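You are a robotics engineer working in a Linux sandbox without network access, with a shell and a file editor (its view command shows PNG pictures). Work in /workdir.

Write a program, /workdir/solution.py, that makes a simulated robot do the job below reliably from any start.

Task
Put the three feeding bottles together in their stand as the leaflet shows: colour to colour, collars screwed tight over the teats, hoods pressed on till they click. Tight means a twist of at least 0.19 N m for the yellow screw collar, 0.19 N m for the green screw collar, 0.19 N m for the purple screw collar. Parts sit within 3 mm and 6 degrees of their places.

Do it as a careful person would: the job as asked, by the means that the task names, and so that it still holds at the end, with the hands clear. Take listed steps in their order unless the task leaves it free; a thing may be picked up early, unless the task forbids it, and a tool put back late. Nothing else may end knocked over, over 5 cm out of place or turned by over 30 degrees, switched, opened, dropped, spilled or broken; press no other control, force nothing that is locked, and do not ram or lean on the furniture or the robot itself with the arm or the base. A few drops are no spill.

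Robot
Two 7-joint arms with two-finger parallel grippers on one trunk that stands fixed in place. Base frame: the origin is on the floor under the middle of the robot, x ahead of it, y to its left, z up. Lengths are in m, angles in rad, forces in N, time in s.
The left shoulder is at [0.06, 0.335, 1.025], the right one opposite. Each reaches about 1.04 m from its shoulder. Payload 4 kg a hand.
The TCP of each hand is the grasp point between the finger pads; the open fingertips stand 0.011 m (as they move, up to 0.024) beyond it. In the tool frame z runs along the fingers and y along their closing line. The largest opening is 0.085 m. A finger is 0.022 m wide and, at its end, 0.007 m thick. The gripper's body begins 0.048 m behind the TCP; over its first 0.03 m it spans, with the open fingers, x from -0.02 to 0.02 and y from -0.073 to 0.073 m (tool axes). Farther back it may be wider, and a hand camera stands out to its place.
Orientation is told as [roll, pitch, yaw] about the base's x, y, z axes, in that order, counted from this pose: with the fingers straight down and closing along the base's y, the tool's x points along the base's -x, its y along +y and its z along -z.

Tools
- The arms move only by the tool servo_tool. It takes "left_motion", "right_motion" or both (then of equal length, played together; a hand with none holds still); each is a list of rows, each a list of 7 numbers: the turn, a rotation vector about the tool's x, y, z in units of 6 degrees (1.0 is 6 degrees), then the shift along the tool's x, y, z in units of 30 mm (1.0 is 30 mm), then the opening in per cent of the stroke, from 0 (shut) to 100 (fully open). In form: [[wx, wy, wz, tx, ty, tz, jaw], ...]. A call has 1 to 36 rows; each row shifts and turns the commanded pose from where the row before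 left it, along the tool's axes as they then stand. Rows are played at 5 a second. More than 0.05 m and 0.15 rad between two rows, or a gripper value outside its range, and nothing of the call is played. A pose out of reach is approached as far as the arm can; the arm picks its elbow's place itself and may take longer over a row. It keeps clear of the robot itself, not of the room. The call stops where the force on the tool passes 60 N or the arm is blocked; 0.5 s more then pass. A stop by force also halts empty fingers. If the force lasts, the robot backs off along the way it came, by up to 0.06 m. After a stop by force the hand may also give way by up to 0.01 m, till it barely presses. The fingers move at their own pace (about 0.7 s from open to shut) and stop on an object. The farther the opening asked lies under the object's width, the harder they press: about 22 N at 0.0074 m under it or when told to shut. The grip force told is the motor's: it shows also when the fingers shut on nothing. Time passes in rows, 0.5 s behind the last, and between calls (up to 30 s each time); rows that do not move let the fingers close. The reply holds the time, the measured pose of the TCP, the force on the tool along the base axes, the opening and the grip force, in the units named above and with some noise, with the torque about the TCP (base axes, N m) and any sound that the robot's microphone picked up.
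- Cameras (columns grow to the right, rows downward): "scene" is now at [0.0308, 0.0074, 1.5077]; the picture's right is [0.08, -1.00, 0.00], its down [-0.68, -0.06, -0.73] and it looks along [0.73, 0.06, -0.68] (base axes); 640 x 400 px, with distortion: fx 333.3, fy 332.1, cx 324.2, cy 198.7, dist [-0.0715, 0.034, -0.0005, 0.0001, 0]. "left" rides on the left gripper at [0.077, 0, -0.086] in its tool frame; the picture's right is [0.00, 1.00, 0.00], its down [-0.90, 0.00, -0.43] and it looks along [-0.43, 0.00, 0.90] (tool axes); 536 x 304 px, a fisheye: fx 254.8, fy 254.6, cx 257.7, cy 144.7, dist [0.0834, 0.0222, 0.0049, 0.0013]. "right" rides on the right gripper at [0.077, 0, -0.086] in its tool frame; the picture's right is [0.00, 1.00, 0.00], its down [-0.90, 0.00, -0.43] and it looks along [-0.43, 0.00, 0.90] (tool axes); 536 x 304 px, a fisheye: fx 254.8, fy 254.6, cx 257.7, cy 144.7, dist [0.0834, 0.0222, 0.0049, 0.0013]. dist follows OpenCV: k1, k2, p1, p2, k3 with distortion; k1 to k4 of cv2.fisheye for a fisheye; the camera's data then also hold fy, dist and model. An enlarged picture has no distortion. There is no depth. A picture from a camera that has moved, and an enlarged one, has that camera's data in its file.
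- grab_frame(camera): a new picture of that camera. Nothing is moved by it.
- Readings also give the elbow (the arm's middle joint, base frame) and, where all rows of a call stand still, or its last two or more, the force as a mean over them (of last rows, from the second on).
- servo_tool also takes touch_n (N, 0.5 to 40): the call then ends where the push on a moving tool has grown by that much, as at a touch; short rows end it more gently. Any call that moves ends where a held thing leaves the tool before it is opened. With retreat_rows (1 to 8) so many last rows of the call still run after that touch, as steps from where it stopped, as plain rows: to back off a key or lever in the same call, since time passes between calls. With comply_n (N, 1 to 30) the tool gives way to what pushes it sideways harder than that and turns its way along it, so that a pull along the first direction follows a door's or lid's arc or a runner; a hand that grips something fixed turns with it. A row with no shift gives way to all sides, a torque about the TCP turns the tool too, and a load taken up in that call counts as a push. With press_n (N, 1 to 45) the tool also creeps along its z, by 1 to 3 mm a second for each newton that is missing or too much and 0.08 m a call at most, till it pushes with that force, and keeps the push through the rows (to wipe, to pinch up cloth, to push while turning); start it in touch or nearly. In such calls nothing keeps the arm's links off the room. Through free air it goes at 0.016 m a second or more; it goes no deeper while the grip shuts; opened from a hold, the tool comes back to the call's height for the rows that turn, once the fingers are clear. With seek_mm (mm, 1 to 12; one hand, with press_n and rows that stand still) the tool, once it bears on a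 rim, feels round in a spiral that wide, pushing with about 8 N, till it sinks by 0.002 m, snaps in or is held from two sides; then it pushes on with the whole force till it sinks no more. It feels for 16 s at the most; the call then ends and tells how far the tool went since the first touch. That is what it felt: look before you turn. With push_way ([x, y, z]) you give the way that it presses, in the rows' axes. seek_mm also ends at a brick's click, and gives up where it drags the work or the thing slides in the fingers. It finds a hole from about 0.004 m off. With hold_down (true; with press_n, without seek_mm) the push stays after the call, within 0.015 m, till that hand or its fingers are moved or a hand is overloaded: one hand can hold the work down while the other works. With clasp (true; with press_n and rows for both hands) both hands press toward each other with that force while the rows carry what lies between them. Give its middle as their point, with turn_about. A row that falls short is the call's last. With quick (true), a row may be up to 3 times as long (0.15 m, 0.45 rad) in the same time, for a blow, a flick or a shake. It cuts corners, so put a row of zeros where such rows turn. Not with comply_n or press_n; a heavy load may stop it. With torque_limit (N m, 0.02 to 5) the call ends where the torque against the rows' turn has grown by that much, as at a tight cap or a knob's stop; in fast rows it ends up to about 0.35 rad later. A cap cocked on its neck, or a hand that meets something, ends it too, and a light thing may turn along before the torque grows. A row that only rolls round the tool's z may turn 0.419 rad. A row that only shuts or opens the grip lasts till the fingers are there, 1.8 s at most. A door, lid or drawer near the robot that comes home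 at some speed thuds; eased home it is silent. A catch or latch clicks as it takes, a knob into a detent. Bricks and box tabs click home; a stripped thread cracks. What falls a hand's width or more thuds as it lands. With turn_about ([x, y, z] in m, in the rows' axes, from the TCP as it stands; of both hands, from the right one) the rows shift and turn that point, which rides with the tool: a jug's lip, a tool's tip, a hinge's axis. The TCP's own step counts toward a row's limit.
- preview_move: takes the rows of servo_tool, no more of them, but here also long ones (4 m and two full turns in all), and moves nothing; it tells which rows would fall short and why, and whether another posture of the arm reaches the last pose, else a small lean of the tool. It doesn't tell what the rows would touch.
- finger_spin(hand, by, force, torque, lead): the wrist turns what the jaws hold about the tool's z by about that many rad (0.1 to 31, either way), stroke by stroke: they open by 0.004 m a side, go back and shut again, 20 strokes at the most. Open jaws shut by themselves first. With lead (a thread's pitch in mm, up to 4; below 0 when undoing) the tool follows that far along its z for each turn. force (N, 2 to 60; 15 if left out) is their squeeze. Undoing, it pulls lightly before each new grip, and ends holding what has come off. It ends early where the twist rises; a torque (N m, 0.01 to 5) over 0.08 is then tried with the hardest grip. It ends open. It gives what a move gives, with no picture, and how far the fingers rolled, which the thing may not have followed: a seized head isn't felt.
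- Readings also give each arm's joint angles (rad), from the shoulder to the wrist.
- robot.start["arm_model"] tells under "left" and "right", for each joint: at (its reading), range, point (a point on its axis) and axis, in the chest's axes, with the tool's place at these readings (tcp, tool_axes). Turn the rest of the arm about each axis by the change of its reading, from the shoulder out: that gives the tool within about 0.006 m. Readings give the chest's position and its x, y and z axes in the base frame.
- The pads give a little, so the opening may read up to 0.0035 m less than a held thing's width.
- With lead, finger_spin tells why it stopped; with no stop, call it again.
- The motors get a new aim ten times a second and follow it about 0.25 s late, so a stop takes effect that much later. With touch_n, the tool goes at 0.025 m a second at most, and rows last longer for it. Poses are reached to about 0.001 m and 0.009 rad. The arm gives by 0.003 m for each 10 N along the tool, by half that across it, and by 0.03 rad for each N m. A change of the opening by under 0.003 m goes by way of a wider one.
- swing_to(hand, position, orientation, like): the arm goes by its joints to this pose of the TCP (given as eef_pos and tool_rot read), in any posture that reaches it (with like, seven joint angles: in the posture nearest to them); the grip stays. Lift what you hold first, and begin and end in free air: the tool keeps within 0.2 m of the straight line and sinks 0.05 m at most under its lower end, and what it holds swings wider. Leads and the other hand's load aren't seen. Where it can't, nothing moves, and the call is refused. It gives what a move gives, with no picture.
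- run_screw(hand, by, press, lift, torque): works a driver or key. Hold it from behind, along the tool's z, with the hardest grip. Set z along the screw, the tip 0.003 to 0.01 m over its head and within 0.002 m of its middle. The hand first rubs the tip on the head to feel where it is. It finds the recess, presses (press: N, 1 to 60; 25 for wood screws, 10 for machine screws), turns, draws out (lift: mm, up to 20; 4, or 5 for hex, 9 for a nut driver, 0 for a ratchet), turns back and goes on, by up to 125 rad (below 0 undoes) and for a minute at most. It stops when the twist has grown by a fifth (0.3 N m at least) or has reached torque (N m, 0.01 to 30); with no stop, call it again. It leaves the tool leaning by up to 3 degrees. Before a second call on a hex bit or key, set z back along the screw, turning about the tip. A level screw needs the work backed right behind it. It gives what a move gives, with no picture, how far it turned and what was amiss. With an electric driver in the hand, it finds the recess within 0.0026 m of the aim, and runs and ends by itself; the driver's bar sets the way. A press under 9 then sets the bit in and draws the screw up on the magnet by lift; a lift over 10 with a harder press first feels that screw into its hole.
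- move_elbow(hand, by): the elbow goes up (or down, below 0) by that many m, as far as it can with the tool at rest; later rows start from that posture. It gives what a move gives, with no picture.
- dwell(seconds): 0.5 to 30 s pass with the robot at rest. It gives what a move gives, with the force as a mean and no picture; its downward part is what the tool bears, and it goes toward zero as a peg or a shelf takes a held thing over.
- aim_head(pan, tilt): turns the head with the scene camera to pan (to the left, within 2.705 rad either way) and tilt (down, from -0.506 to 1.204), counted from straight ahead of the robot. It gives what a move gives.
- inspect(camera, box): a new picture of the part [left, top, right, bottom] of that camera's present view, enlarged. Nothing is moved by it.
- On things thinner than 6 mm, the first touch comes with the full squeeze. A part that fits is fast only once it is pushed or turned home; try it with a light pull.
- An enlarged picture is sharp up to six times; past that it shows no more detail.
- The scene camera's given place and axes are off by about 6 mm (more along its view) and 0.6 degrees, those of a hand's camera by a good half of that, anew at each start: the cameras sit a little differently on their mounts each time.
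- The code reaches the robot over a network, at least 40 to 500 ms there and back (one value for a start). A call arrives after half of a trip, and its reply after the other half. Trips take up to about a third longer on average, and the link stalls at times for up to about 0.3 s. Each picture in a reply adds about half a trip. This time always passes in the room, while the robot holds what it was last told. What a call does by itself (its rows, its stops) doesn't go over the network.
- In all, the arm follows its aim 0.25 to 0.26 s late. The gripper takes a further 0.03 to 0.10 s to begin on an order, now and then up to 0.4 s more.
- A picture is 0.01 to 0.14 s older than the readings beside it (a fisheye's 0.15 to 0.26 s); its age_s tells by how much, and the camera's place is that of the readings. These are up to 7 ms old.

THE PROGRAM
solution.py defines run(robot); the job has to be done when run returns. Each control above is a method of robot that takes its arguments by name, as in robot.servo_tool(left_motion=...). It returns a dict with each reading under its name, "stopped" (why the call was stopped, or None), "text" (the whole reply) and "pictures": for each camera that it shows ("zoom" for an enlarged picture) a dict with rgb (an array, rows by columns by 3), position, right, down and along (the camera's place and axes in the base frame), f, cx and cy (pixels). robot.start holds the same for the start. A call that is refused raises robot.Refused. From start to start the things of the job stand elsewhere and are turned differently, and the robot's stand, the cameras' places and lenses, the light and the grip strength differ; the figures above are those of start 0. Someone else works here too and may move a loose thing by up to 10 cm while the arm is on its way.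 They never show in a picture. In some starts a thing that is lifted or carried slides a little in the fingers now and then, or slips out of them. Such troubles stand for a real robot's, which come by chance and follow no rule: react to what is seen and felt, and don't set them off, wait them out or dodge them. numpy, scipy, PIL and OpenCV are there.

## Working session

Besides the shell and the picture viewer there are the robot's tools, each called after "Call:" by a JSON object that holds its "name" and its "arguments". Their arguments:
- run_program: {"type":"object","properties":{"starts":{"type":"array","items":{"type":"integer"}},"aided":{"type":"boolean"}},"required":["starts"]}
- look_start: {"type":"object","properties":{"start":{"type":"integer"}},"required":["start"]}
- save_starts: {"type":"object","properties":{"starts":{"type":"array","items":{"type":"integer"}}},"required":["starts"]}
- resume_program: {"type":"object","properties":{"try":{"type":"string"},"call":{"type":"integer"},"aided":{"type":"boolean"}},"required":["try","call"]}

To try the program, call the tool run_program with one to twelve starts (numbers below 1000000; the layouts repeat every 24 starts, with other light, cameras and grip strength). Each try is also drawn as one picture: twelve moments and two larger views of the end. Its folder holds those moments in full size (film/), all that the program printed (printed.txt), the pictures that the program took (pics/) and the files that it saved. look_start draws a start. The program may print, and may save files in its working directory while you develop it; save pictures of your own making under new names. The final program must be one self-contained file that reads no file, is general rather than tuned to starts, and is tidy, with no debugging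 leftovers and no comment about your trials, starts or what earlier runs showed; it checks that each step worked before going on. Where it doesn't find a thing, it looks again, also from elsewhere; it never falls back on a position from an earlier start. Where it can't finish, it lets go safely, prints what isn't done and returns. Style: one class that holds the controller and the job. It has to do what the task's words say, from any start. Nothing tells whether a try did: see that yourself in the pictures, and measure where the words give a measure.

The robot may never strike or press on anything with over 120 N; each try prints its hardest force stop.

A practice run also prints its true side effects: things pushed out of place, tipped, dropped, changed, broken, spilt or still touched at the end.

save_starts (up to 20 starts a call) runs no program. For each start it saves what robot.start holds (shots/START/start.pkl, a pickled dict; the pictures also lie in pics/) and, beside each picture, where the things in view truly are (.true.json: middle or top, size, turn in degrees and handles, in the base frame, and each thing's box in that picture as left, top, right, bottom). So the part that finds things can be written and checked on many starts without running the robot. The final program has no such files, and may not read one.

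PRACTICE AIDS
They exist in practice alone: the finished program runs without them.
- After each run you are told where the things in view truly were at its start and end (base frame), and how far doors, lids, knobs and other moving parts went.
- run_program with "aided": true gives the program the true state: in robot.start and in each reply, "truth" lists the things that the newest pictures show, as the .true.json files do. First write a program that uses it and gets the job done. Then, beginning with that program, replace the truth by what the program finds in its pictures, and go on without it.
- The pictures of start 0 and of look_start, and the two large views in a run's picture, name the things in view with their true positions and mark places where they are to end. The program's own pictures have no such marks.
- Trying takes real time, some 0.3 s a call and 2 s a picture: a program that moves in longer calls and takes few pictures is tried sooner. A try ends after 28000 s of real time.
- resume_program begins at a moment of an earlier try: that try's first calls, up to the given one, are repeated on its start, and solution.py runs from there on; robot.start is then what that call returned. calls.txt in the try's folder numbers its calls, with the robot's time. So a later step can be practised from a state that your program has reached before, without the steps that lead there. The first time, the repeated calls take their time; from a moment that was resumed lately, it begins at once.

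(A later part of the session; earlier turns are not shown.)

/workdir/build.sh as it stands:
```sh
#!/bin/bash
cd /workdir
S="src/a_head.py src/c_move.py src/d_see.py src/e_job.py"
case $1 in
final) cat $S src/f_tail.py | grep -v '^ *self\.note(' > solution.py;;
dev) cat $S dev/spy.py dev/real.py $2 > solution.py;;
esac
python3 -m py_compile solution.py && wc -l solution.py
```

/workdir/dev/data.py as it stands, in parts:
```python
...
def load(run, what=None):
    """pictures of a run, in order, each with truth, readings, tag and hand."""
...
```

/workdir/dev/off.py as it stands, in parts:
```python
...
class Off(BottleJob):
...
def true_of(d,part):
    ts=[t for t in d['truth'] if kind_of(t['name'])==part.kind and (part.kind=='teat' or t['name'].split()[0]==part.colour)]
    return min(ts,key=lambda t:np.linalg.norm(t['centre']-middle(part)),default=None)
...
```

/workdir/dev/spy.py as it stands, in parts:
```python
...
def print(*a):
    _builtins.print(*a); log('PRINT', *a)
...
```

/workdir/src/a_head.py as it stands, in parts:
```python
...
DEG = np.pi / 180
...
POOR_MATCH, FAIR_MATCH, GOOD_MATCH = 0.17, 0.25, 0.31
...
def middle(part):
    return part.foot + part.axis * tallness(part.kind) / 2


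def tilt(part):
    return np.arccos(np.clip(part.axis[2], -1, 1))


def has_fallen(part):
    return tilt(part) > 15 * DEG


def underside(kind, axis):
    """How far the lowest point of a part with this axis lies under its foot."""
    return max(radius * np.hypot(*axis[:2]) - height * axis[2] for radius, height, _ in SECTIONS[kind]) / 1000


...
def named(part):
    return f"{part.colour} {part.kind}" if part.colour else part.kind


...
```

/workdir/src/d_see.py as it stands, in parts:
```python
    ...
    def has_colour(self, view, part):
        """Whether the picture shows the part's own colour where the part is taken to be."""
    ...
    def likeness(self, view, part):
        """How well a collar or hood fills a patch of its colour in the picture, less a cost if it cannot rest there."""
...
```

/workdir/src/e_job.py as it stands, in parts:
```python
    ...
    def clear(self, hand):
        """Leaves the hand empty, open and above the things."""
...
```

```bash
cd /workdir; sed -n 250,490p src/e_job.py; cat src/f_tail.py; cat dev/x3.py
```

```text
        hand, holder = first.hand, OTHER[first.hand]
        press = self.grip(hand, part, first.pick, lambda: self.plan_easing(part, [hand])).press
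        self.note(f"EASING {hand} cost {first.cost:.1f} press {press}")
        start, self.jaw[holder] = self.pose(hand)[2], 0
        # The pull stays under what the fingers can hold by friction.
        pull = np.clip(0.62 * self.state[hand + "_gripper_force"], 10, 21)
        try:
            self.go(holder, self.hub(holder), raised(holder, press, self.table + TRAVEL_HEIGHT))
            self.require(self.lower(holder, lifted(press, 0.012)), "something is in the holding hand's way")
            self.shift(holder, -0.02 * UP, step=0.002, touch_n=3)
            down = (-UP @ axes(*press[3:])).tolist()
            self.play(holder, [], rest=10, press_n=float(1.9 * pull), hold_down=True, push_way=down)
            for _ in range(80):
                if self.pose(hand)[2] < start + 0.04:
                    short = pull + self.state[hand + "_contact_force"][2]
                    self.shift(hand, np.clip(short, -8, 8) / 2000 * UP, step=0.001, rest=10)
                    self.check_grip()
        finally:
            self.withdraw(holder)
            self.park(holder)
        self.leave_if_caught(self.pose(hand)[2] - start)
        self.withdraw(hand)
        self.put_down()

    def make_room(self, part):
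        """Stands a part in a free place; where no hand can get at it, does so with a neighbour that is in the way."""
        self.troubles += 1
        for each in sorted(self.loose(), key=lambda other: apart(middle(other), middle(part))):
            remove = self.stand_up if has_fallen(each) else self.set_aside
            if apart(middle(each), middle(part)) < 0.12 and remove(each):
                return
        self.forget(part)
        raise RuntimeError(f"no hand can get at the {named(part)}")

    # -------------------------------------------------------------- tightening

    def take_hold(self, hand, hold, bottle):
        """Comes down beside the bottle and grips it from the side, so that it cannot turn in the stand."""
        planned = bottle.foot.copy()
        self.require(self.move(hand, hold.back, step=0.02, rest=3, touch_n=4), "something is in the holding hand's way")
        self.locate(hand, bottle)
        self.require(apart(bottle.foot, planned) < 0.008, f"the {named(bottle)} has moved")
        pose = self.centred(hand, hold.pose + np.r_[bottle.foot - planned, 0, 0])
        self.require(self.move(hand, pose, step=0.02, touch_n=3) and self.home_in(hand, pose, np.zeros(3), (0,))
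                     and abs(self.set_jaw(hand, 0) - PARTS["bottle"].width) < 0.005,
                     f"the fingers missed the {named(bottle)}")

    def give_up_hold(self, hand, hold):
        self.set_jaw(hand, PARTS["bottle"].opening)
        back = at_height(hold.back, max(hold.back[2], self.pose(hand)[2]))
        self.go(hand, back, at_height(back, self.table + PARK_HEIGHT - 0.04), step=0.03)
        self.go(hand, self.level_hub(hand))
        self.swing(hand, self.hub(hand))
        self.park(hand)

    def twist(self, hand, centre):
        """The torque about the upright through the centre with which the hand was last resisted."""
        lever = self.frame(hand)[0] - centre
        return self.state[hand + "_torque"][2] + np.cross(lever, self.state[hand + "_contact_force"])[2]

    def screw(self, hand, plan, collar):
        """Turns the collar in strokes, and in small steps once it resists, until it is tight."""
        shape, (first, last) = PARTS["collar"], plan.headings
        foot = np.array([*collar.foot[:2], self.table + HOLE_FLOOR + COLLAR_HOME])

        def gripping(heading):
            sunk = THREAD_PITCH * (first - heading) / (2 * np.pi)
            poses = grasp_poses(foot - np.multiply.outer(sunk, UP), (0.0, 0.013), shape.width, heading, plan.lean)
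            return self.centred(hand, poses)

        def arc(start, end):
            return gripping(np.linspace(start, end, int(abs(end - start) / 0.13) + 2)[1:])

        def back_to(end):
            self.set_jaw(hand, shape.opening)
            self.play(hand, arc(self.pose(hand)[3], end))

        self.require(self.lower(hand, lifted(gripping(plan.entry), 0.008)), "something is in the turning hand's way")
        down, twists = (-UP @ axes(first, plan.lean)).tolist(), []
        for count in range(int(3 * 2 * np.pi / (first - last))):
            back_to(first)
            self.home_in(hand, gripping(first), np.zeros(3), (0,))
            self.require(abs(self.set_jaw(hand, 0) - shape.width) < 0.005, f"the fingers missed the {named(collar)}")
            press = dict(press_n=5, push_way=down) if count * (first - last) < 1.5 * np.pi else {}
            self.play(hand, arc(first, last), torque_limit=0.15, **press)
            resisted = self.state["stopped"] or self.twist(hand, foot) > 0.12
            while resisted and self.pose(hand)[3] > last - 5 * DEG:
                self.play(hand, [gripping(self.pose(hand)[3] - 3 * DEG)], rest=2)
                twists.append(self.twist(hand, foot))
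                self.note(f"stroke {count} twist {twists[-1]:.2f}")
                for steps, least in TIGHT_TWISTS:
                    if len(twists) >= steps and np.median(twists[-steps:]) > least:
                        print(f"The {named(collar)} is tight at {np.median(twists[-steps:]):.2f} N m.")
                        collar.foot[2] = foot[2]
                        return back_to(plan.entry)
        raise RuntimeError(f"the {named(collar)} does not get tight")

    def tighten(self, colour):
        """Screws a collar tight with one hand while the other holds its bottle."""
        collar, plan = self.fitted["collar", colour], self.plan_twist(colour)
        self.require(np.isfinite(plan.cost), f"the hands cannot both get at the {colour} bottle")
        hand, holder = plan.hand, OTHER[plan.hand]
        self.note(f"TIGHTEN {colour} {hand} cost {plan.cost:.1f} headings {np.degrees(plan.headings)} entry {plan.entry / DEG:.0f} lean {plan.lean / DEG:.0f}")
        for each in HANDS:
            self.park(each)
        self.jaw[hand], self.jaw[holder] = PARTS["collar"].opening, PARTS["bottle"].opening
        self.go(holder, self.hub(holder))
        self.swing(holder, self.level_hub(holder), flipped=True)
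        try:
            self.go(holder, at_height(plan.hold.back, self.table + PARK_HEIGHT - 0.04), lifted(plan.hold.back, 0.09))
            self.take_hold(holder, plan.hold, self.fitted["bottle", colour])
            over = grasp_poses(collar.foot, (0.0, 0.013), PARTS["collar"].width, plan.entry, plan.lean)
            self.go(hand, self.hub(hand), raised(hand, over, self.table + TRAVEL_HEIGHT), rest=3)
            self.require(self.locate(hand, collar), f"the {named(collar)} is not to be seen on its bottle")
            self.screw(hand, plan, collar)
            self.tight.add(colour)
        finally:
            self.clear(hand)
            self.park(hand)
            self.give_up_hold(holder, plan.hold)

    # --------------------------------------------------------------------- job

    def loose(self, kinds=KINDS):
        return [part for part in self.parts
                if part.kind in kinds and not any(part is other for other in self.fitted.values())]

    def choose(self, kind):
        """The next part of this kind, its colour and its plan: the farthest one that is easy, else the easiest."""
        options = []
        for part in sorted(self.loose([kind]), key=lambda part: (has_fallen(part), -part.foot[0])):
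            for colour in COLOURS:
                if (kind, colour) in self.ready() and part.colour in (colour, None):
                    plan = self.plan_carry(part, self.seat(kind, colour), self.stack(colour))
                    plan.cost = np.inf if has_fallen(part) else plan.cost
                    options.append((part, colour, plan))
            if any(plan.cost < 8 for _, _, plan in options):
                break
        return min(options[::-1], key=lambda option: option[2].cost)

    def walled_in(self, part):
        """Whether the part will be hard to take once the parts before it stand in the stand."""
        if has_fallen(part) or min(apart(part.foot, ring) for ring in self.rings.values()) > 0.16:
            return False
        earlier = KINDS[:KINDS.index(part.kind)]
        present = self.parts
        self.parts = self.loose(KINDS[KINDS.index(part.kind):]) + [
            SimpleNamespace(kind=kind, foot=self.seat(kind, colour), axis=UP) for kind in earlier for colour in COLOURS]
        cost = min(self.grasps(hand, part.kind, part.foot, 0.02, [part])[1].min() for hand in HANDS)
        self.parts = present
        return cost > 10

    def assemble(self, kind):
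        """Fits one part of this kind, or clears the way for that."""
        for part in filter(self.on_stand, self.loose()):
            return self.make_room(part)
        for part in self.loose():
            if part.caught:
                return self.work_loose(part)
        if kind == "bottle" and self.fitted:
            for part in filter(self.walled_in, self.loose(KINDS[1:])):
                self.set_aside(part)
        part, colour, plan = self.choose(kind)
        self.note(f"FIT {colour} {kind} {plan.hand} cost {plan.cost:.1f} pick {plan.pick} put {plan.put}")
        if np.isfinite(plan.cost):
            self.fit(part, colour, plan)
        else:
            self.make_room(part)

    def to_do(self):
        """The steps that are left, in their order, each with its colour."""
        done = {*self.fitted, *(("tightening", colour) for colour in self.tight)}
        return [step for step in product((*KINDS[:3], "tightening", KINDS[3]), COLOURS) if step not in done]

    def ready(self):
        """The steps that are next for their bottle and have their part at hand."""
        at_hand = {(part.kind, colour) for part in self.loose() for colour in COLOURS if part.colour in (colour, None)}
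        first = {colour: step for step, colour in self.to_do()[::-1]}
        return [(step, colour) for step, colour in self.to_do()
                if first[colour] == step and (step == "tightening" or (step, colour) in at_hand)]

    def get_ready(self):
        """Lifts both hands and turns their cameras to the front."""
        for hand in HANDS:
            start, hub = self.pose(hand), self.hub(hand)
            up = at_height(start, max(start[2], self.table + PARK_HEIGHT))
            self.go(hand, up, np.r_[hub[:2], up[2:]], at_height(hub, up[2]))

    def clear(self, hand):
        """Leaves the hand empty, open and above the things."""
        holding = self.held and self.held.hand == hand
        if self.jaw[hand] == 0 and not holding:
            self.set_jaw(hand, min(self.state[hand + "_opening"] + 0.012, STROKE))
        if hand in self.stuck:
            self.straighten(hand)
        self.withdraw(hand)
        if holding:
            self.put_down()

    def advance(self):
        """Does the next step, after putting right what a failed one has left behind."""
        for hand in HANDS:
            self.clear(hand)
        if not self.calibrated:
            self.get_ready()
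            self.survey()
        if self.missing() and not (self.searches and self.ready()):
            self.search()
        elif self.ready()[0][0] == "tightening":
            self.tighten(self.ready()[0][1])
        else:
            self.assemble(self.ready()[0][0])

    def attempt(self, action):
        """Tells whether the action went through without trouble."""
        try:
            action()
        except (RuntimeError, self.robot.Refused) as trouble:
            self.troubles += 1
            print(f"Trouble: {trouble}.")
            return False
        return True

    def retire(self):
        for hand in HANDS:
            self.clear(hand)
        for hand in HANDS:
            self.park(hand)

    def run(self):
        while self.to_do() and (self.ready() or self.searches < 3) and self.troubles < MOST_TROUBLES:
            self.attempt(self.advance)
        any(self.attempt(self.retire) for _ in range(3))
        left = ", ".join(f"{colour} {step}" for step, colour in self.to_do())
        print(f"Not done: {left}." if left else "All three bottles are together: collars tight, hoods clicked on.")


def run(robot):
    BottleJob(robot).run()
def MAIN(job):
    """the caught collar alone, or plain drop tests (the fingers are opened) that the job's own recovery has to put right"""
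    job.get_ready(); job.sight_clutter = lambda hand: np.zeros((1, 3)); job.survey()
    g = next(p for p in job.parts if named(p) == 'green collar')
    if apart(g.foot, np.array([0.483, -0.111, 0])) < 0.01:
        for other in [p for p in job.parts if p.kind in ('bottle', 'teat')]: job.parts = [p for p in job.parts if p is not other]
        job.vacated.append(np.array([0.53, 0.37, 0.904])); job.missing = lambda: []
        other = next(p for p in job.parts if named(p) == 'purple collar')
        job.pick('right', other, job.plan_carry(other, np.array([0.70, 0.0, 0.9]), [], ['right']).pick, lambda: job.plan_carry(other, np.array([0.70, 0.0, 0.9]), [], ['right']))
        job.set_down(np.array([0.60, -0.03, 0.9]), *job.pose('right')[3:])
        job.attempt(lambda: job.work_loose(g)); job.attempt(job.retire); return
    rng = np.random.default_rng(int(job.rings['green'][0] * 1e5))
    gone = []; missing = job.missing
    def still_missing():
        m = missing()
        for x in gone:
            if x in m: m.remove(x)
        return m
    job.missing = still_missing
    for kind in rng.permutation(['collar', 'hood']):
        parts = [p for p in job.loose([kind]) if not has_fallen(p)]
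        part = max(parts, key=lambda p: p.foot[0] + 0.08 * (p.colour == 'yellow'))
        try:
            plan = job.plan_carry(part, part.foot, []); hand = plan.hand
            job.pick(hand, part, plan.pick, lambda: job.plan_carry(part, part.foot, [], [hand]))
            pose = job.pose(hand); options = np.array([np.r_[pose[:2], z, pose[3], lean * DEG] for z in (1.0, 1.03, 1.06) for lean in (75, 70, 60, 50, 40, -20, -30)])
            cost = strain(hand, options) + job.crowding(options, 0.07, [part]) - np.abs(options[:, 4] - pose[4]) * 8
            pose = options[cost.argmin()]; job.go(hand, at_height(pose, 1.12)); job.lower(hand, pose)
            job.let_go(); job.go(hand, raised(hand, job.pose(hand) * [1, 1, 1, 1, 0], job.pose(hand)[2])); job.forget(part)
        except RuntimeError as e:
            log('PRINT setup trouble', e)
        story = []
        for k in range(2):
            if not job.attempt(lambda: [job.clear(h) for h in HANDS]): break
            if job.missing(): job.attempt(job.search)
            if job.missing(): story.append(f'lost {job.missing()}'); gone += job.missing()
            fallen = [p for p in job.loose() if has_fallen(p) or job.on_stand(p)]
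            story.append([f'{p.kind} {tilt(p) / DEG:.0f}' for p in fallen])
            if not fallen or k or job.state['clock'] > 650: break
            job.attempt(lambda: job.make_room(fallen[0]))
        print('STORY', named(part), story)
        if job.state['clock'] > 600: break
    job.attempt(job.retire)
```

```bash
cd /workdir; cat dev/cov5.py | head -70; nproc; ls runs | tail -12
```

```text
import os; os.environ['OMP_NUM_THREADS']='1'; os.environ['OPENBLAS_NUM_THREADS']='1'
exec(open('/workdir/dev/off.py').read())
import pickle,collections,time
R=sum((pickle.load(open(f'/workdir/dev/cov{i}.pkl','rb')) for i in (0,1)),[])
cache={}; c=collections.Counter()
for r in R:
    if r['run'] not in cache: cache.clear(); cache[r['run']]={d['n']:d for d in load(r['run'])}
    d=cache[r['run']][r['n']]; j=Off(d,r['tag']); H=[SimpleNamespace(**h) for h in r['hyp']]
    def good(p):
        t=true_of(d,p); return t is not None and np.linalg.norm(t['centre']-middle(p))<.012 and abs(t['tilt']-tilt(p)/DEG)<12
    for name,hs,w in (('survey old',H[:2],0),('survey new',H[:2],.5),('late',H,.5)):
        p=max(hs,key=lambda p:p.score+w*j.likeness(j.view,p))
        ok=p.score>=GOOD_MATCH and j.has_colour(j.view,p) and not(has_fallen(p) and j.likeness(j.view,p)<.6)
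        res='good' if ok and good(p) else 'WRONG' if ok else 'missed' if any(map(good,hs)) else 'none'; c[name,res]+=1
        if res=='WRONG': print(name,r['run'],r['n'],named(p),round(tilt(p)/DEG),round(p.score,2),round(j.likeness(j.view,p),2))
    if (r['run'],r['n']) in (('039_start84',362),('039_start84',381)):
        j.calibrated=True; t=time.time(); j.recognise(d['hand'],r['kind'],r['colour'],r['spot'],r['floor']); print(time.time()-t,j.notes[-2:])
print(sorted(c.items()))
2
038_start80
038_start81
038_start82
038_start83
039_start122
039_start74
039_start84
039_start85
039_start86
039_start87
039_start88
039_start98
```

```bash
cd /workdir; cat > dev/cov6.py <<'EOF'
import os; os.environ['OMP_NUM_THREADS']='1'; os.environ['OPENBLAS_NUM_THREADS']='1'
exec(open('/workdir/dev/off.py').read())
import pickle,collections,time
R=sum((pickle.load(open(f'/workdir/dev/cov{i}.pkl','rb')) for i in (0,1)),[])
cache={}
for r in R:
    if r['run'] not in cache: cache.clear(); cache[r['run']]={d['n']:d for d in load(r['run'])}
    d=cache[r['run']][r['n']]; j=Off(d,r['tag']); H=[SimpleNamespace(**h) for h in r['hyp']]
    def good(p):
        t=true_of(d,p); return t is not None and np.linalg.norm(t['centre']-middle(p))<.012 and abs(t['tilt']-tilt(p)/DEG)<12
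    p=max(H,key=lambda p:p.score+.5*j.likeness(j.view,p))
    if has_fallen(p) and p.score>=GOOD_MATCH and j.has_colour(j.view,p) and j.likeness(j.view,p)>.45:
        print(r['run'],r['n'],named(p),'tilt',round(tilt(p)/DEG),'score',round(p.score,2),'like',round(j.likeness(j.view,p),2),'float',round((p.foot[2]-underside(p.kind,p.axis)-j.table)*1e3),'GOOD' if good(p) else 'wrong')
EOF
time python3 dev/cov6.py
```

```text
039_start84 383 yellow hood tilt 107 score 0.41 like 0.49 float 9 wrong
039_start84 414 yellow hood tilt 105 score 0.38 like 0.54 float 0 wrong
039_start84 673 yellow hood tilt 129 score 0.37 like 0.52 float -5 wrong
039_start84 786 yellow hood tilt 80 score 0.44 like 0.46 float 0 wrong
039_start84 799 yellow hood tilt 108 score 0.48 like 0.52 float 0 wrong
039_start84 841 yellow collar tilt 101 score 0.38 like 0.56 float 0 wrong
039_start88 20 yellow hood tilt 172 score 0.59 like 0.8 float 0 wrong
039_start87 27 yellow hood tilt 123 score 0.47 like 0.5 float -5 wrong
real	0m23.762s
user	0m21.995s
sys	0m0.920s
```

```bash
cd /workdir; ./build.sh dev dev/x3.py
```

```text
1915 solution.py
```

Call:
{"name": "run_program", "arguments": {"starts": [122,74,84,85,87,88], "aided": true}}

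```text
start 122: the program ran to its end; ended at 323 s after 174 calls; force stops 0; side effects: fb green collar is still touched; picture: runs/040_start122/film.png
truly, at the start (base frame, m): bottle stand middle [0.56, 0.09, 0.915], turned -90.0 degrees; yellow feeding bottle middle [0.489, 0.577, 0.954], turned -85.0 degrees; wide teat middle [0.497, 0.37, 0.926], turned -5.0 degrees; green feeding bottle middle [0.475, 0.101, 0.954], turned 93.0 degrees; wide teat middle [0.644, 0.229, 0.922], turned -106.0 degrees; purple feeding bottle middle [0.602, 0.468, 0.958], turned -70.0 degrees; wide teat middle [0.498, 0.303, 0.926], turned 171.0 degrees; yellow screw collar middle [0.54, -0.298, 0.914], turned -70.0 degrees; yellow bottle hood middle [0.625, -0.11, 0.927], turned 105.0 degrees; green screw collar middle [0.483, -0.111, 0.915], turned 0.0 degrees; green bottle hood middle [0.618, -0.205, 0.927], turned -90.0 degrees; purple screw collar middle [0.53, -0.204, 0.914], turned -90.0 degrees; purple bottle hood middle [0.618, -0.291, 0.927], turned -90.0 degrees; bottle tray middle [0.558, 0.382, 0.906], turned -90.0 degrees; collar tray middle [0.574, -0.205, 0.906], turned -90.0 degrees; clear feeding bottle middle [0.745, 0.31, 0.975], turned -90.0 degrees
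truly, at the end (base frame, m): bottle stand middle [0.56, 0.09, 0.915], turned -90.0 degrees; yellow feeding bottle middle [0.489, 0.577, 0.954], turned -85.0 degrees; wide teat middle [0.497, 0.37, 0.926], turned -5.0 degrees; green feeding bottle middle [0.475, 0.101, 0.954], turned 93.0 degrees; wide teat middle [0.644, 0.229, 0.922], turned -106.0 degrees; purple feeding bottle middle [0.602, 0.468, 0.958], turned -70.0 degrees; wide teat middle [0.498, 0.303, 0.926], turned 171.0 degrees; yellow screw collar middle [0.545, -0.302, 0.914], turned -69.0 degrees; yellow bottle hood middle [0.625, -0.11, 0.927], turned 107.0 degrees; green screw collar middle [0.495, -0.095, 0.926], turned 32.0 degrees; green bottle hood middle [0.62, -0.205, 0.927], turned -89.0 degrees; purple screw collar middle [0.601, -0.031, 0.928], turned -104.0 degrees; purple bottle hood middle [0.622, -0.292, 0.927], turned -89.0 degrees; collar tray middle [0.577, -0.207, 0.906], turned -89.0 degrees; squeezed orange peel middle [0.735, -0.15, 0.913], turned -90.0 degrees; open puree jar middle [0.825, -0.08, 0.934], turned -90.0 degrees
truly, parts that move: formula water dispenser amount dial turns from 0 (shut) to 110 (open) degrees: 0 at the start, 0 to 0 on the way, 0 at the end; formula water dispenser start button slides from 0 (shut) to 3 (open) mm: -0 at the start, -0 to -0 on the way, -0 at the end; probe thermometer power button slides from 0 (shut) to 2 (open) mm: -0 at the start, -0 to -0 on the way, -0 at the end; steam steriliser lid turns from 0 (shut) to 88 (open) degrees: -0 at the start, -0 to -0 on the way, -0 at the end
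Trouble: the green collar slipped out of the fingers.
Traceback (most recent call last):
  File "solution.py", line 1863, in run
    try: MAIN(job)
         ~~~~^^^^^
  File "solution.py", line 1883, in MAIN
    job.attempt(lambda: job.work_loose(g)); job.attempt(job.retire); return
    ~~~~~~~~~~~^^^^^^^^^^^^^^^^^^^^^^^^^^^
  File "solution.py", line 1870, in _attempt
    if not ok: _pickle.dump({k: v for k, v in vars(self).items() if k not in ('robot', 'state')} | {'read': {k: v for k, v in self.state.items() if k != 'pictures'}}, open(f'state{self.robot.n}.pkl', 'wb'))
               ~~~~~~~~~~~~^^^^^^^^^^^^^^^^^^^^^^^^^^^^^^^^^^^^^^^^^^^^^^^^^^^^^^^^^^^^^^^^^^^^^^^^^^^^^^^^^^^^^^^^^^^^^^^^^^^^^^^^^^^^^^^^^^^^^^^^^^^^^^^^^^^^^^^^^^^^^^^^^^^^^^^^^^^^^^^^^^^^^^^^^^^^^^^^^^^
AttributeError: Can't get local object 'MAIN.<locals>.<lambda>'

clock 322.6 troubles 1

start 74: the program ran to its end; ended at 412 s after 170 calls; force stops 0; side effects: none; picture: runs/040_start74/film.png
truly, at the start (base frame, m): bottle stand middle [0.56, 0.09, 0.915], turned -90.0 degrees; yellow feeding bottle middle [0.489, 0.577, 0.954], turned -85.0 degrees; wide teat middle [0.497, 0.37, 0.926], turned -5.0 degrees; green feeding bottle middle [0.475, 0.101, 0.954], turned 93.0 degrees; wide teat middle [0.644, 0.229, 0.922], turned -106.0 degrees; purple feeding bottle middle [0.602, 0.468, 0.958], turned -70.0 degrees; wide teat middle [0.498, 0.303, 0.926], turned 171.0 degrees; yellow screw collar middle [0.54, -0.298, 0.914], turned -70.0 degrees; yellow bottle hood middle [0.625, -0.11, 0.927], turned 105.0 degrees; green screw collar middle [0.483, -0.111, 0.915], turned 0.0 degrees; green bottle hood middle [0.618, -0.205, 0.927], turned -90.0 degrees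; purple screw collar middle [0.53, -0.204, 0.914], turned -90.0 degrees; purple bottle hood middle [0.618, -0.291, 0.927], turned -90.0 degrees; bottle tray middle [0.558, 0.382, 0.906], turned -90.0 degrees; collar tray middle [0.574, -0.205, 0.906], turned -90.0 degrees; clear feeding bottle middle [0.745, 0.31, 0.975], turned -90.0 degrees
truly, at the end (base frame, m): bottle stand middle [0.56, 0.09, 0.915], turned -90.0 degrees; yellow feeding bottle middle [0.489, 0.577, 0.954], turned -85.0 degrees; wide teat middle [0.494, 0.37, 0.926], turned -5.0 degrees; green feeding bottle middle [0.475, 0.101, 0.954], turned 93.0 degrees; wide teat middle [0.644, 0.229, 0.922], turned -106.0 degrees; purple feeding bottle middle [0.601, 0.468, 0.958], turned -70.0 degrees; wide teat middle [0.497, 0.303, 0.926], turned 171.0 degrees; yellow screw collar middle [0.538, -0.299, 0.914], turned -71.0 degrees; yellow bottle hood middle [0.625, -0.11, 0.927], turned 105.0 degrees; green screw collar middle [0.533, 0.375, 0.927], turned 31.0 degrees; green bottle hood middle [0.616, -0.206, 0.927], turned -91.0 degrees; purple screw collar middle [0.605, -0.028, 0.928], turned -105.0 degrees; purple bottle hood middle [0.615, -0.292, 0.927], turned -91.0 degrees; bottle leaflet middle [0.655, 0.786, 1.033], turned -94.0 degrees
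truly, parts that move: formula water dispenser amount dial turns from 0 (shut) to 110 (open) degrees: 0 at the start, 0 to 0 on the way, 0 at the end; formula water dispenser start button slides from 0 (shut) to 3 (open) mm: -0 at the start, -0 to -0 on the way, -0 at the end; probe thermometer power button slides from 0 (shut) to 2 (open) mm: -0 at the start, -0 to -0 on the way, -0 at the end; soda maker gas button slides from 0 (shut) to 6 (open) mm: -0 at the start, -0 to -0 on the way, -0 at the end; steam steriliser lid turns from 0 (shut) to 88 (open) degrees: -0 at the start, -0 to -0 on the way, -0 at the end
clock 411.8 troubles 0

start 84: the program ran to its end; ended at 189 s after 105 calls; force stops 0; side effects: none; picture: runs/040_start84/film.png
truly, at the start (base frame, m): bottle stand middle [0.659, 0.077, 0.915], turned -90.0 degrees; yellow feeding bottle middle [0.764, 0.22, 0.954], turned 173.0 degrees; wide teat middle [0.6, 0.34, 0.926], turned 143.0 degrees; green feeding bottle middle [0.7, 0.514, 0.958], turned -16.0 degrees; wide teat middle [0.589, 0.581, 0.922], turned -82.0 degrees; purple feeding bottle middle [0.689, 0.402, 0.958], turned 10.0 degrees; wide teat middle [0.561, 0.189, 0.922], turned 29.0 degrees; yellow screw collar middle [0.614, -0.288, 0.914], turned -90.0 degrees; yellow bottle hood middle [0.785, -0.243, 0.923], turned -83.0 degrees; green screw collar middle [0.614, -0.116, 0.914], turned -90.0 degrees; green bottle hood middle [0.702, -0.202, 0.927], turned -90.0 degrees; purple screw collar middle [0.54, 0.061, 0.91], turned 58.0 degrees; purple bottle hood middle [0.702, -0.288, 0.927], turned -90.0 degrees; bottle tray middle [0.66, 0.417, 0.906], turned -98.0 degrees
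truly, at the end (base frame, m): bottle stand middle [0.659, 0.077, 0.915], turned -90.0 degrees; yellow feeding bottle middle [0.764, 0.22, 0.954], turned 173.0 degrees; wide teat middle [0.6, 0.34, 0.926], turned 143.0 degrees; green feeding bottle middle [0.7, 0.514, 0.958], turned -16.0 degrees; wide teat middle [0.589, 0.581, 0.922], turned -82.0 degrees; purple feeding bottle middle [0.689, 0.402, 0.958], turned 10.0 degrees; wide teat middle [0.561, 0.189, 0.922], turned 29.0 degrees; yellow screw collar middle [0.614, -0.288, 0.914], turned -90.0 degrees; yellow bottle hood middle [0.874, -0.292, 0.926], turned 72.0 degrees; green screw collar middle [0.614, -0.116, 0.914], turned -90.0 degrees; green bottle hood middle [0.702, -0.202, 0.927], turned -90.0 degrees; purple screw collar middle [0.54, 0.061, 0.91], turned 58.0 degrees; purple bottle hood middle [0.702, -0.288, 0.927], turned -90.0 degrees; juice glass middle [0.93, -0.25, 0.953], turned -90.0 degrees; orange half middle [0.78, -0.438, 0.922], turned -90.0 degrees; fruit plate middle [0.78, -0.475, 0.908], turned -90.0 degrees
truly, parts that move: formula water dispenser amount dial turns from 0 (shut) to 110 (open) degrees: 0 at the start, 0 to 0 on the way, 0 at the end; probe thermometer power button slides from 0 (shut) to 2 (open) mm: -0 at the start, -0 to -0 on the way, -0 at the end; soda maker gas button slides from 0 (shut) to 6 (open) mm: -0 at the start, -0 to -0 on the way, -0 at the end
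Trouble: the yellow hood slipped out of the fingers.
Traceback (most recent call last):
  File "solution.py", line 1863, in run
    try: MAIN(job)
         ~~~~^^^^^
  File "solution.py", line 1912, in MAIN
    job.attempt(lambda: job.make_room(fallen[0]))
    ~~~~~~~~~~~^^^^^^^^^^^^^^^^^^^^^^^^^^^^^^^^^^
  File "solution.py", line 1870, in _attempt
    if not ok: _pickle.dump({k: v for k, v in vars(self).items() if k not in ('robot', 'state')} | {'read': {k: v for k, v in self.state.items() if k != 'pictures'}}, open(f'state{self.robot.n}.pkl', 'wb'))
               ~~~~~~~~~~~~^^^^^^^^^^^^^^^^^^^^^^^^^^^^^^^^^^^^^^^^^^^^^^^^^^^^^^^^^^^^^^^^^^^^^^^^^^^^^^^^^^^^^^^^^^^^^^^^^^^^^^^^^^^^^^^^^^^^^^^^^^^^^^^^^^^^^^^^^^^^^^^^^^^^^^^^^^^^^^^^^^^^^^^^^^^^^^^^^^^
AttributeError: Can't get local object 'MAIN.<locals>.<lambda>'

clock 188.5 troubles 2

start 85: the program ran to its end; ended at 341 s after 151 calls; force stops 0; side effects: none; picture: runs/040_start85/film.png
truly, at the start (base frame, m): bottle stand middle [0.66, 0.14, 0.915], turned -90.0 degrees; yellow feeding bottle middle [0.781, 0.522, 0.954], turned -92.0 degrees; wide teat middle [0.706, 0.416, 0.926], turned 143.0 degrees; green feeding bottle middle [0.702, 0.346, 0.958], turned -90.0 degrees; wide teat middle [0.593, 0.337, 0.926], turned -33.0 degrees; purple feeding bottle middle [0.646, 0.506, 0.958], turned 48.0 degrees; wide teat middle [0.748, 0.263, 0.922], turned 165.0 degrees; yellow screw collar middle [0.781, -0.186, 0.91], turned 93.0 degrees; yellow bottle hood middle [0.658, -0.057, 0.927], turned 71.0 degrees; green screw collar middle [0.564, 0.074, 0.91], turned -170.0 degrees; green bottle hood middle [0.702, -0.152, 0.927], turned -90.0 degrees; purple screw collar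 middle [0.617, -0.225, 0.914], turned -67.0 degrees; purple bottle hood middle [0.702, -0.238, 0.927], turned -90.0 degrees; orange half middle [0.78, -0.462, 0.922], turned -90.0 degrees; fruit plate middle [0.78, -0.425, 0.908], turned -90.0 degrees; orange half middle [0.78, -0.388, 0.922], turned -90.0 degrees
truly, at the end (base frame, m): bottle stand middle [0.66, 0.14, 0.915], turned -90.0 degrees; yellow feeding bottle middle [0.781, 0.522, 0.954], turned -92.0 degrees; wide teat middle [0.706, 0.416, 0.926], turned 143.0 degrees; green feeding bottle middle [0.702, 0.346, 0.958], turned -90.0 degrees; wide teat middle [0.593, 0.337, 0.926], turned -33.0 degrees; purple feeding bottle middle [0.646, 0.506, 0.958], turned 48.0 degrees; wide teat middle [0.748, 0.263, 0.922], turned 165.0 degrees; yellow screw collar middle [0.794, -0.189, 0.91], turned 94.0 degrees; yellow bottle hood middle [0.659, -0.058, 0.927], turned -161.0 degrees; green screw collar middle [0.564, 0.074, 0.91], turned -170.0 degrees; green bottle hood middle [0.702, -0.152, 0.927], turned -90.0 degrees; purple screw collar middle [0.617, -0.225, 0.914], turned -67.0 degrees; purple bottle hood middle [0.702, -0.238, 0.927], turned -90.0 degrees
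truly, parts that move: formula water dispenser amount dial turns from 0 (shut) to 110 (open) degrees: 0 at the start, 0 to 0 on the way, 0 at the end; probe thermometer power button slides from 0 (shut) to 2 (open) mm: -0 at the start, -0 to -0 on the way, -0 at the end; formula water dispenser start button slides from 0 (shut) to 3 (open) mm: -0 at the start, -0 to -0 on the way, -0 at the end
STORY yellow collar [[]]
STORY yellow hood [['hood 179'], ['hood 179']]
clock 341.1 troubles 1

start 87: the program ran to its end; ended at 346 s after 140 calls; force stops 0; side effects: none; picture: runs/040_start87/film.png
truly, at the start (base frame, m): bottle stand middle [0.61, 0.09, 0.915], turned -90.0 degrees; yellow feeding bottle middle [0.712, 0.17, 0.954], turned -15.0 degrees; wide teat middle [0.544, 0.447, 0.926], turned -177.0 degrees; green feeding bottle middle [0.516, 0.038, 0.954], turned 107.0 degrees; wide teat middle [0.552, 0.359, 0.926], turned -160.0 degrees; purple feeding bottle middle [0.733, 0.422, 0.954], turned -20.0 degrees; wide teat middle [0.648, 0.349, 0.926], turned 64.0 degrees; yellow screw collar middle [0.564, -0.288, 0.914], turned -90.0 degrees; yellow bottle hood middle [0.642, -0.101, 0.927], turned 154.0 degrees; green screw collar middle [0.564, -0.116, 0.914], turned -90.0 degrees; green bottle hood middle [0.652, -0.202, 0.927], turned -90.0 degrees; purple screw collar middle [0.564, -0.202, 0.914], turned -90.0 degrees; purple bottle hood middle [0.652, -0.288, 0.927], turned -90.0 degrees; bottle tray middle [0.608, 0.382, 0.906], turned -90.0 degrees; collar tray middle [0.608, -0.202, 0.906], turned -90.0 degrees; probe thermometer middle [0.786, 0.096, 0.908], turned -84.0 degrees
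truly, at the end (base frame, m): bottle stand middle [0.61, 0.09, 0.915], turned -90.0 degrees; yellow feeding bottle middle [0.712, 0.17, 0.954], turned -15.0 degrees; wide teat middle [0.544, 0.447, 0.926], turned -177.0 degrees; green feeding bottle middle [0.516, 0.038, 0.954], turned 107.0 degrees; wide teat middle [0.552, 0.359, 0.926], turned -160.0 degrees; purple feeding bottle middle [0.733, 0.422, 0.954], turned -20.0 degrees; wide teat middle [0.648, 0.349, 0.926], turned 64.0 degrees; yellow screw collar middle [0.644, -0.218, 0.914], turned 0.0 degrees; yellow bottle hood middle [0.592, -0.16, 0.927], turned 134.0 degrees; green screw collar middle [0.561, -0.114, 0.914], turned -89.0 degrees; green bottle hood middle [0.563, -0.288, 0.927], turned -109.0 degrees; purple screw collar middle [0.563, -0.203, 0.914], turned -90.0 degrees; purple bottle hood middle [0.652, -0.289, 0.927], turned -90.0 degrees; collar tray middle [0.608, -0.202, 0.906], turned -90.0 degrees; orange half middle [0.73, -0.438, 0.922], turned -90.0 degrees; squeezed orange peel middle [0.785, -0.15, 0.913], turned -90.0 degrees
truly, parts that move: formula water dispenser amount dial turns from 0 (shut) to 110 (open) degrees: 0 at the start, 0 to 0 on the way, 0 at the end; formula water dispenser start button slides from 0 (shut) to 3 (open) mm: -0 at the start, -0 to -0 on the way, -0 at the end; probe thermometer power button slides from 0 (shut) to 2 (open) mm: -0 at the start, -0 to -0 on the way, -0 at the end; dishwasher program dial turns from 0 (shut) to 240 (open) degrees: 0 at the start, 0 to 0 on the way, 0 at the end
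STORY yellow collar [['collar 120'], ['collar 120']]
Trouble: the yellow collar is no longer where it was.
Traceback (most recent call last):
  File "solution.py", line 1863, in run
    try: MAIN(job)
         ~~~~^^^^^
  File "solution.py", line 1912, in MAIN
    job.attempt(lambda: job.make_room(fallen[0]))
    ~~~~~~~~~~~^^^^^^^^^^^^^^^^^^^^^^^^^^^^^^^^^^
  File "solution.py", line 1870, in _attempt
    if not ok: _pickle.dump({k: v for k, v in vars(self).items() if k not in ('robot', 'state')} | {'read': {k: v for k, v in self.state.items() if k != 'pictures'}}, open(f'state{self.robot.n}.pkl', 'wb'))
               ~~~~~~~~~~~~^^^^^^^^^^^^^^^^^^^^^^^^^^^^^^^^^^^^^^^^^^^^^^^^^^^^^^^^^^^^^^^^^^^^^^^^^^^^^^^^^^^^^^^^^^^^^^^^^^^^^^^^^^^^^^^^^^^^^^^^^^^^^^^^^^^^^^^^^^^^^^^^^^^^^^^^^^^^^^^^^^^^^^^^^^^^^^^^^^^
AttributeError: Can't get local object 'MAIN.<locals>.<lambda>'

clock 344.9 troubles 3

start 88: the program ran to its end; ended at 166 s after 94 calls; force stops 0; side effects: juice glass is still touched; picture: runs/040_start88/film.png
truly, at the start (base frame, m): bottle stand middle [0.61, 0.14, 0.915], turned -90.0 degrees; yellow feeding bottle middle [0.565, 0.436, 0.958], turned 71.0 degrees; wide teat middle [0.726, 0.547, 0.922], turned 38.0 degrees; green feeding bottle middle [0.646, 0.357, 0.958], turned -91.0 degrees; wide teat middle [0.717, 0.268, 0.922], turned 75.0 degrees; purple feeding bottle middle [0.625, 0.539, 0.958], turned -11.0 degrees; wide teat middle [0.717, 0.177, 0.922], turned -32.0 degrees; yellow screw collar middle [0.564, -0.238, 0.914], turned -90.0 degrees; yellow bottle hood middle [0.512, 0.039, 0.923], turned -41.0 degrees; green screw collar middle [0.713, 0.056, 0.91], turned -97.0 degrees; green bottle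 hood middle [0.652, -0.152, 0.927], turned -90.0 degrees; purple screw collar middle [0.733, -0.207, 0.91], turned -178.0 degrees; purple bottle hood middle [0.57, -0.107, 0.927], turned 157.0 degrees; collar tray middle [0.608, -0.152, 0.906], turned -90.0 degrees; squeezed orange peel middle [0.785, -0.1, 0.913], turned -90.0 degrees; bottle tray middle [0.603, 0.443, 0.906], turned -91.0 degrees
truly, at the end (base frame, m): bottle stand middle [0.61, 0.14, 0.915], turned -90.0 degrees; yellow feeding bottle middle [0.565, 0.436, 0.958], turned 71.0 degrees; wide teat middle [0.726, 0.547, 0.922], turned 38.0 degrees; green feeding bottle middle [0.646, 0.357, 0.958], turned -91.0 degrees; wide teat middle [0.717, 0.268, 0.922], turned 75.0 degrees; purple feeding bottle middle [0.625, 0.539, 0.958], turned -11.0 degrees; wide teat middle [0.717, 0.177, 0.922], turned -32.0 degrees; yellow screw collar middle [0.564, -0.238, 0.914], turned -90.0 degrees; yellow bottle hood middle [0.512, 0.039, 0.923], turned -41.0 degrees; green screw collar middle [0.713, 0.056, 0.91], turned -97.0 degrees; green bottle hood middle [0.652, -0.152, 0.927], turned -90.0 degrees; purple screw collar middle [0.827, -0.226, 0.91], turned 11.0 degrees; purple bottle hood middle [0.57, -0.107, 0.927], turned 157.0 degrees; juice glass middle [0.88, -0.2, 0.953], turned -90.0 degrees; squeezed orange peel middle [0.785, -0.1, 0.913], turned -90.0 degrees; orange half middle [0.73, -0.388, 0.922], turned -90.0 degrees
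truly, parts that move: formula water dispenser amount dial turns from 0 (shut) to 110 (open) degrees: 0 at the start, 0 to 0 on the way, 0 at the end; formula water dispenser start button slides from 0 (shut) to 3 (open) mm: -0 at the start, -0 to -0 on the way, -0 at the end; probe thermometer power button slides from 0 (shut) to 2 (open) mm: -0 at the start, -0 to -0 on the way, -0 at the end; citrus juicer reamer plate slides from 0 (shut) to 5 (open) mm: -0 at the start, -0 to -0 on the way, -0 at the end
Trouble: a finger came down on something beside the purple collar.
Traceback (most recent call last):
  File "solution.py", line 1863, in run
    try: MAIN(job)
         ~~~~^^^^^
  File "solution.py", line 1912, in MAIN
    job.attempt(lambda: job.make_room(fallen[0]))
    ~~~~~~~~~~~^^^^^^^^^^^^^^^^^^^^^^^^^^^^^^^^^^
  File "solution.py", line 1870, in _attempt
    if not ok: _pickle.dump({k: v for k, v in vars(self).items() if k not in ('robot', 'state')} | {'read': {k: v for k, v in self.state.items() if k != 'pictures'}}, open(f'state{self.robot.n}.pkl', 'wb'))
               ~~~~~~~~~~~~^^^^^^^^^^^^^^^^^^^^^^^^^^^^^^^^^^^^^^^^^^^^^^^^^^^^^^^^^^^^^^^^^^^^^^^^^^^^^^^^^^^^^^^^^^^^^^^^^^^^^^^^^^^^^^^^^^^^^^^^^^^^^^^^^^^^^^^^^^^^^^^^^^^^^^^^^^^^^^^^^^^^^^^^^^^^^^^^^^^
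AttributeError: Can't get local object 'MAIN.<locals>.<lambda>'

clock 165.7 troubles 2
```

```bash
cd /workdir; cat dev/ease.py; python3 dev/ease.py 040_start122 | cut -c1-200 | tail -50; echo; python3 dev/ease.py 040_start74 | cut -c1-200 | tail -50
```

```text
import re,sys,glob,numpy as np
for d in sys.argv[1:]:
    L=open(f'runs/{d}/log.txt').read().split('\n')
    for i,l in enumerate(L):
        if 'EASING' not in l: continue
        hand=l.split()[2][0]; out=[]; slid=0; z0=None
        for x in L[i+1:]:
            if 'PRINT' in x or 'WEIGH' in x: out.append(x.split(': ')[-1][-28:]); break
            m=re.search(r'servo (\w) n=\d+ \[([^\]]*)\] h(\S+) l(\S+).* F \[([^\]]*)\] T \[([^\]]*)\] o (\S+) g (\S+)',x)
            if m and m[1]==hand:
                z=float(m[2].split(',')[2]); F=np.array(m[5].split(','),float)
                if z0 is None: z0=z; out.append(f'h{m[3]} l{m[4]} g{m[8]}')
                out.append(f'{(z-z0)*1e3:.1f}/{-F[2]:.0f}')
            m=re.search(r'GRIP \w+ SLID.* slid \[([^\]]*)\]',x)
            if m: out.append('s'+m[1].split()[2])
        print(d,' '.join(out))
040_start122 h-46.0 l18.2 g21.9 0.0/4 0.2/11 0.4/12 0.6/13 0.8/13 1.1/13 1.3/13 1.5/13 1.7/12 1.8/11 2.1/15 3.2/18 3.0/16 2.8/15 3.0/12 3.2/15 3.4/13 3.5/13 3.7/14 3.9/12 4.1/13 4.3/13 4.5/13 4.6/13 4

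040_start74 h-46.2 l18.1 g43.7 0.0/5 0.2/10 0.5/16 0.9/19 1.5/18 1.9/21 2.2/23 s0.1 2.5/19 2.9/21 3.3/20 3.7/21 4.1/20 4.4/21 4.8/20 5.0/19 5.4/19 15.5/11 s3.5 26.4/-0 s0.3 30.5/-0 34.6/-1 38.9/-0 42.
```

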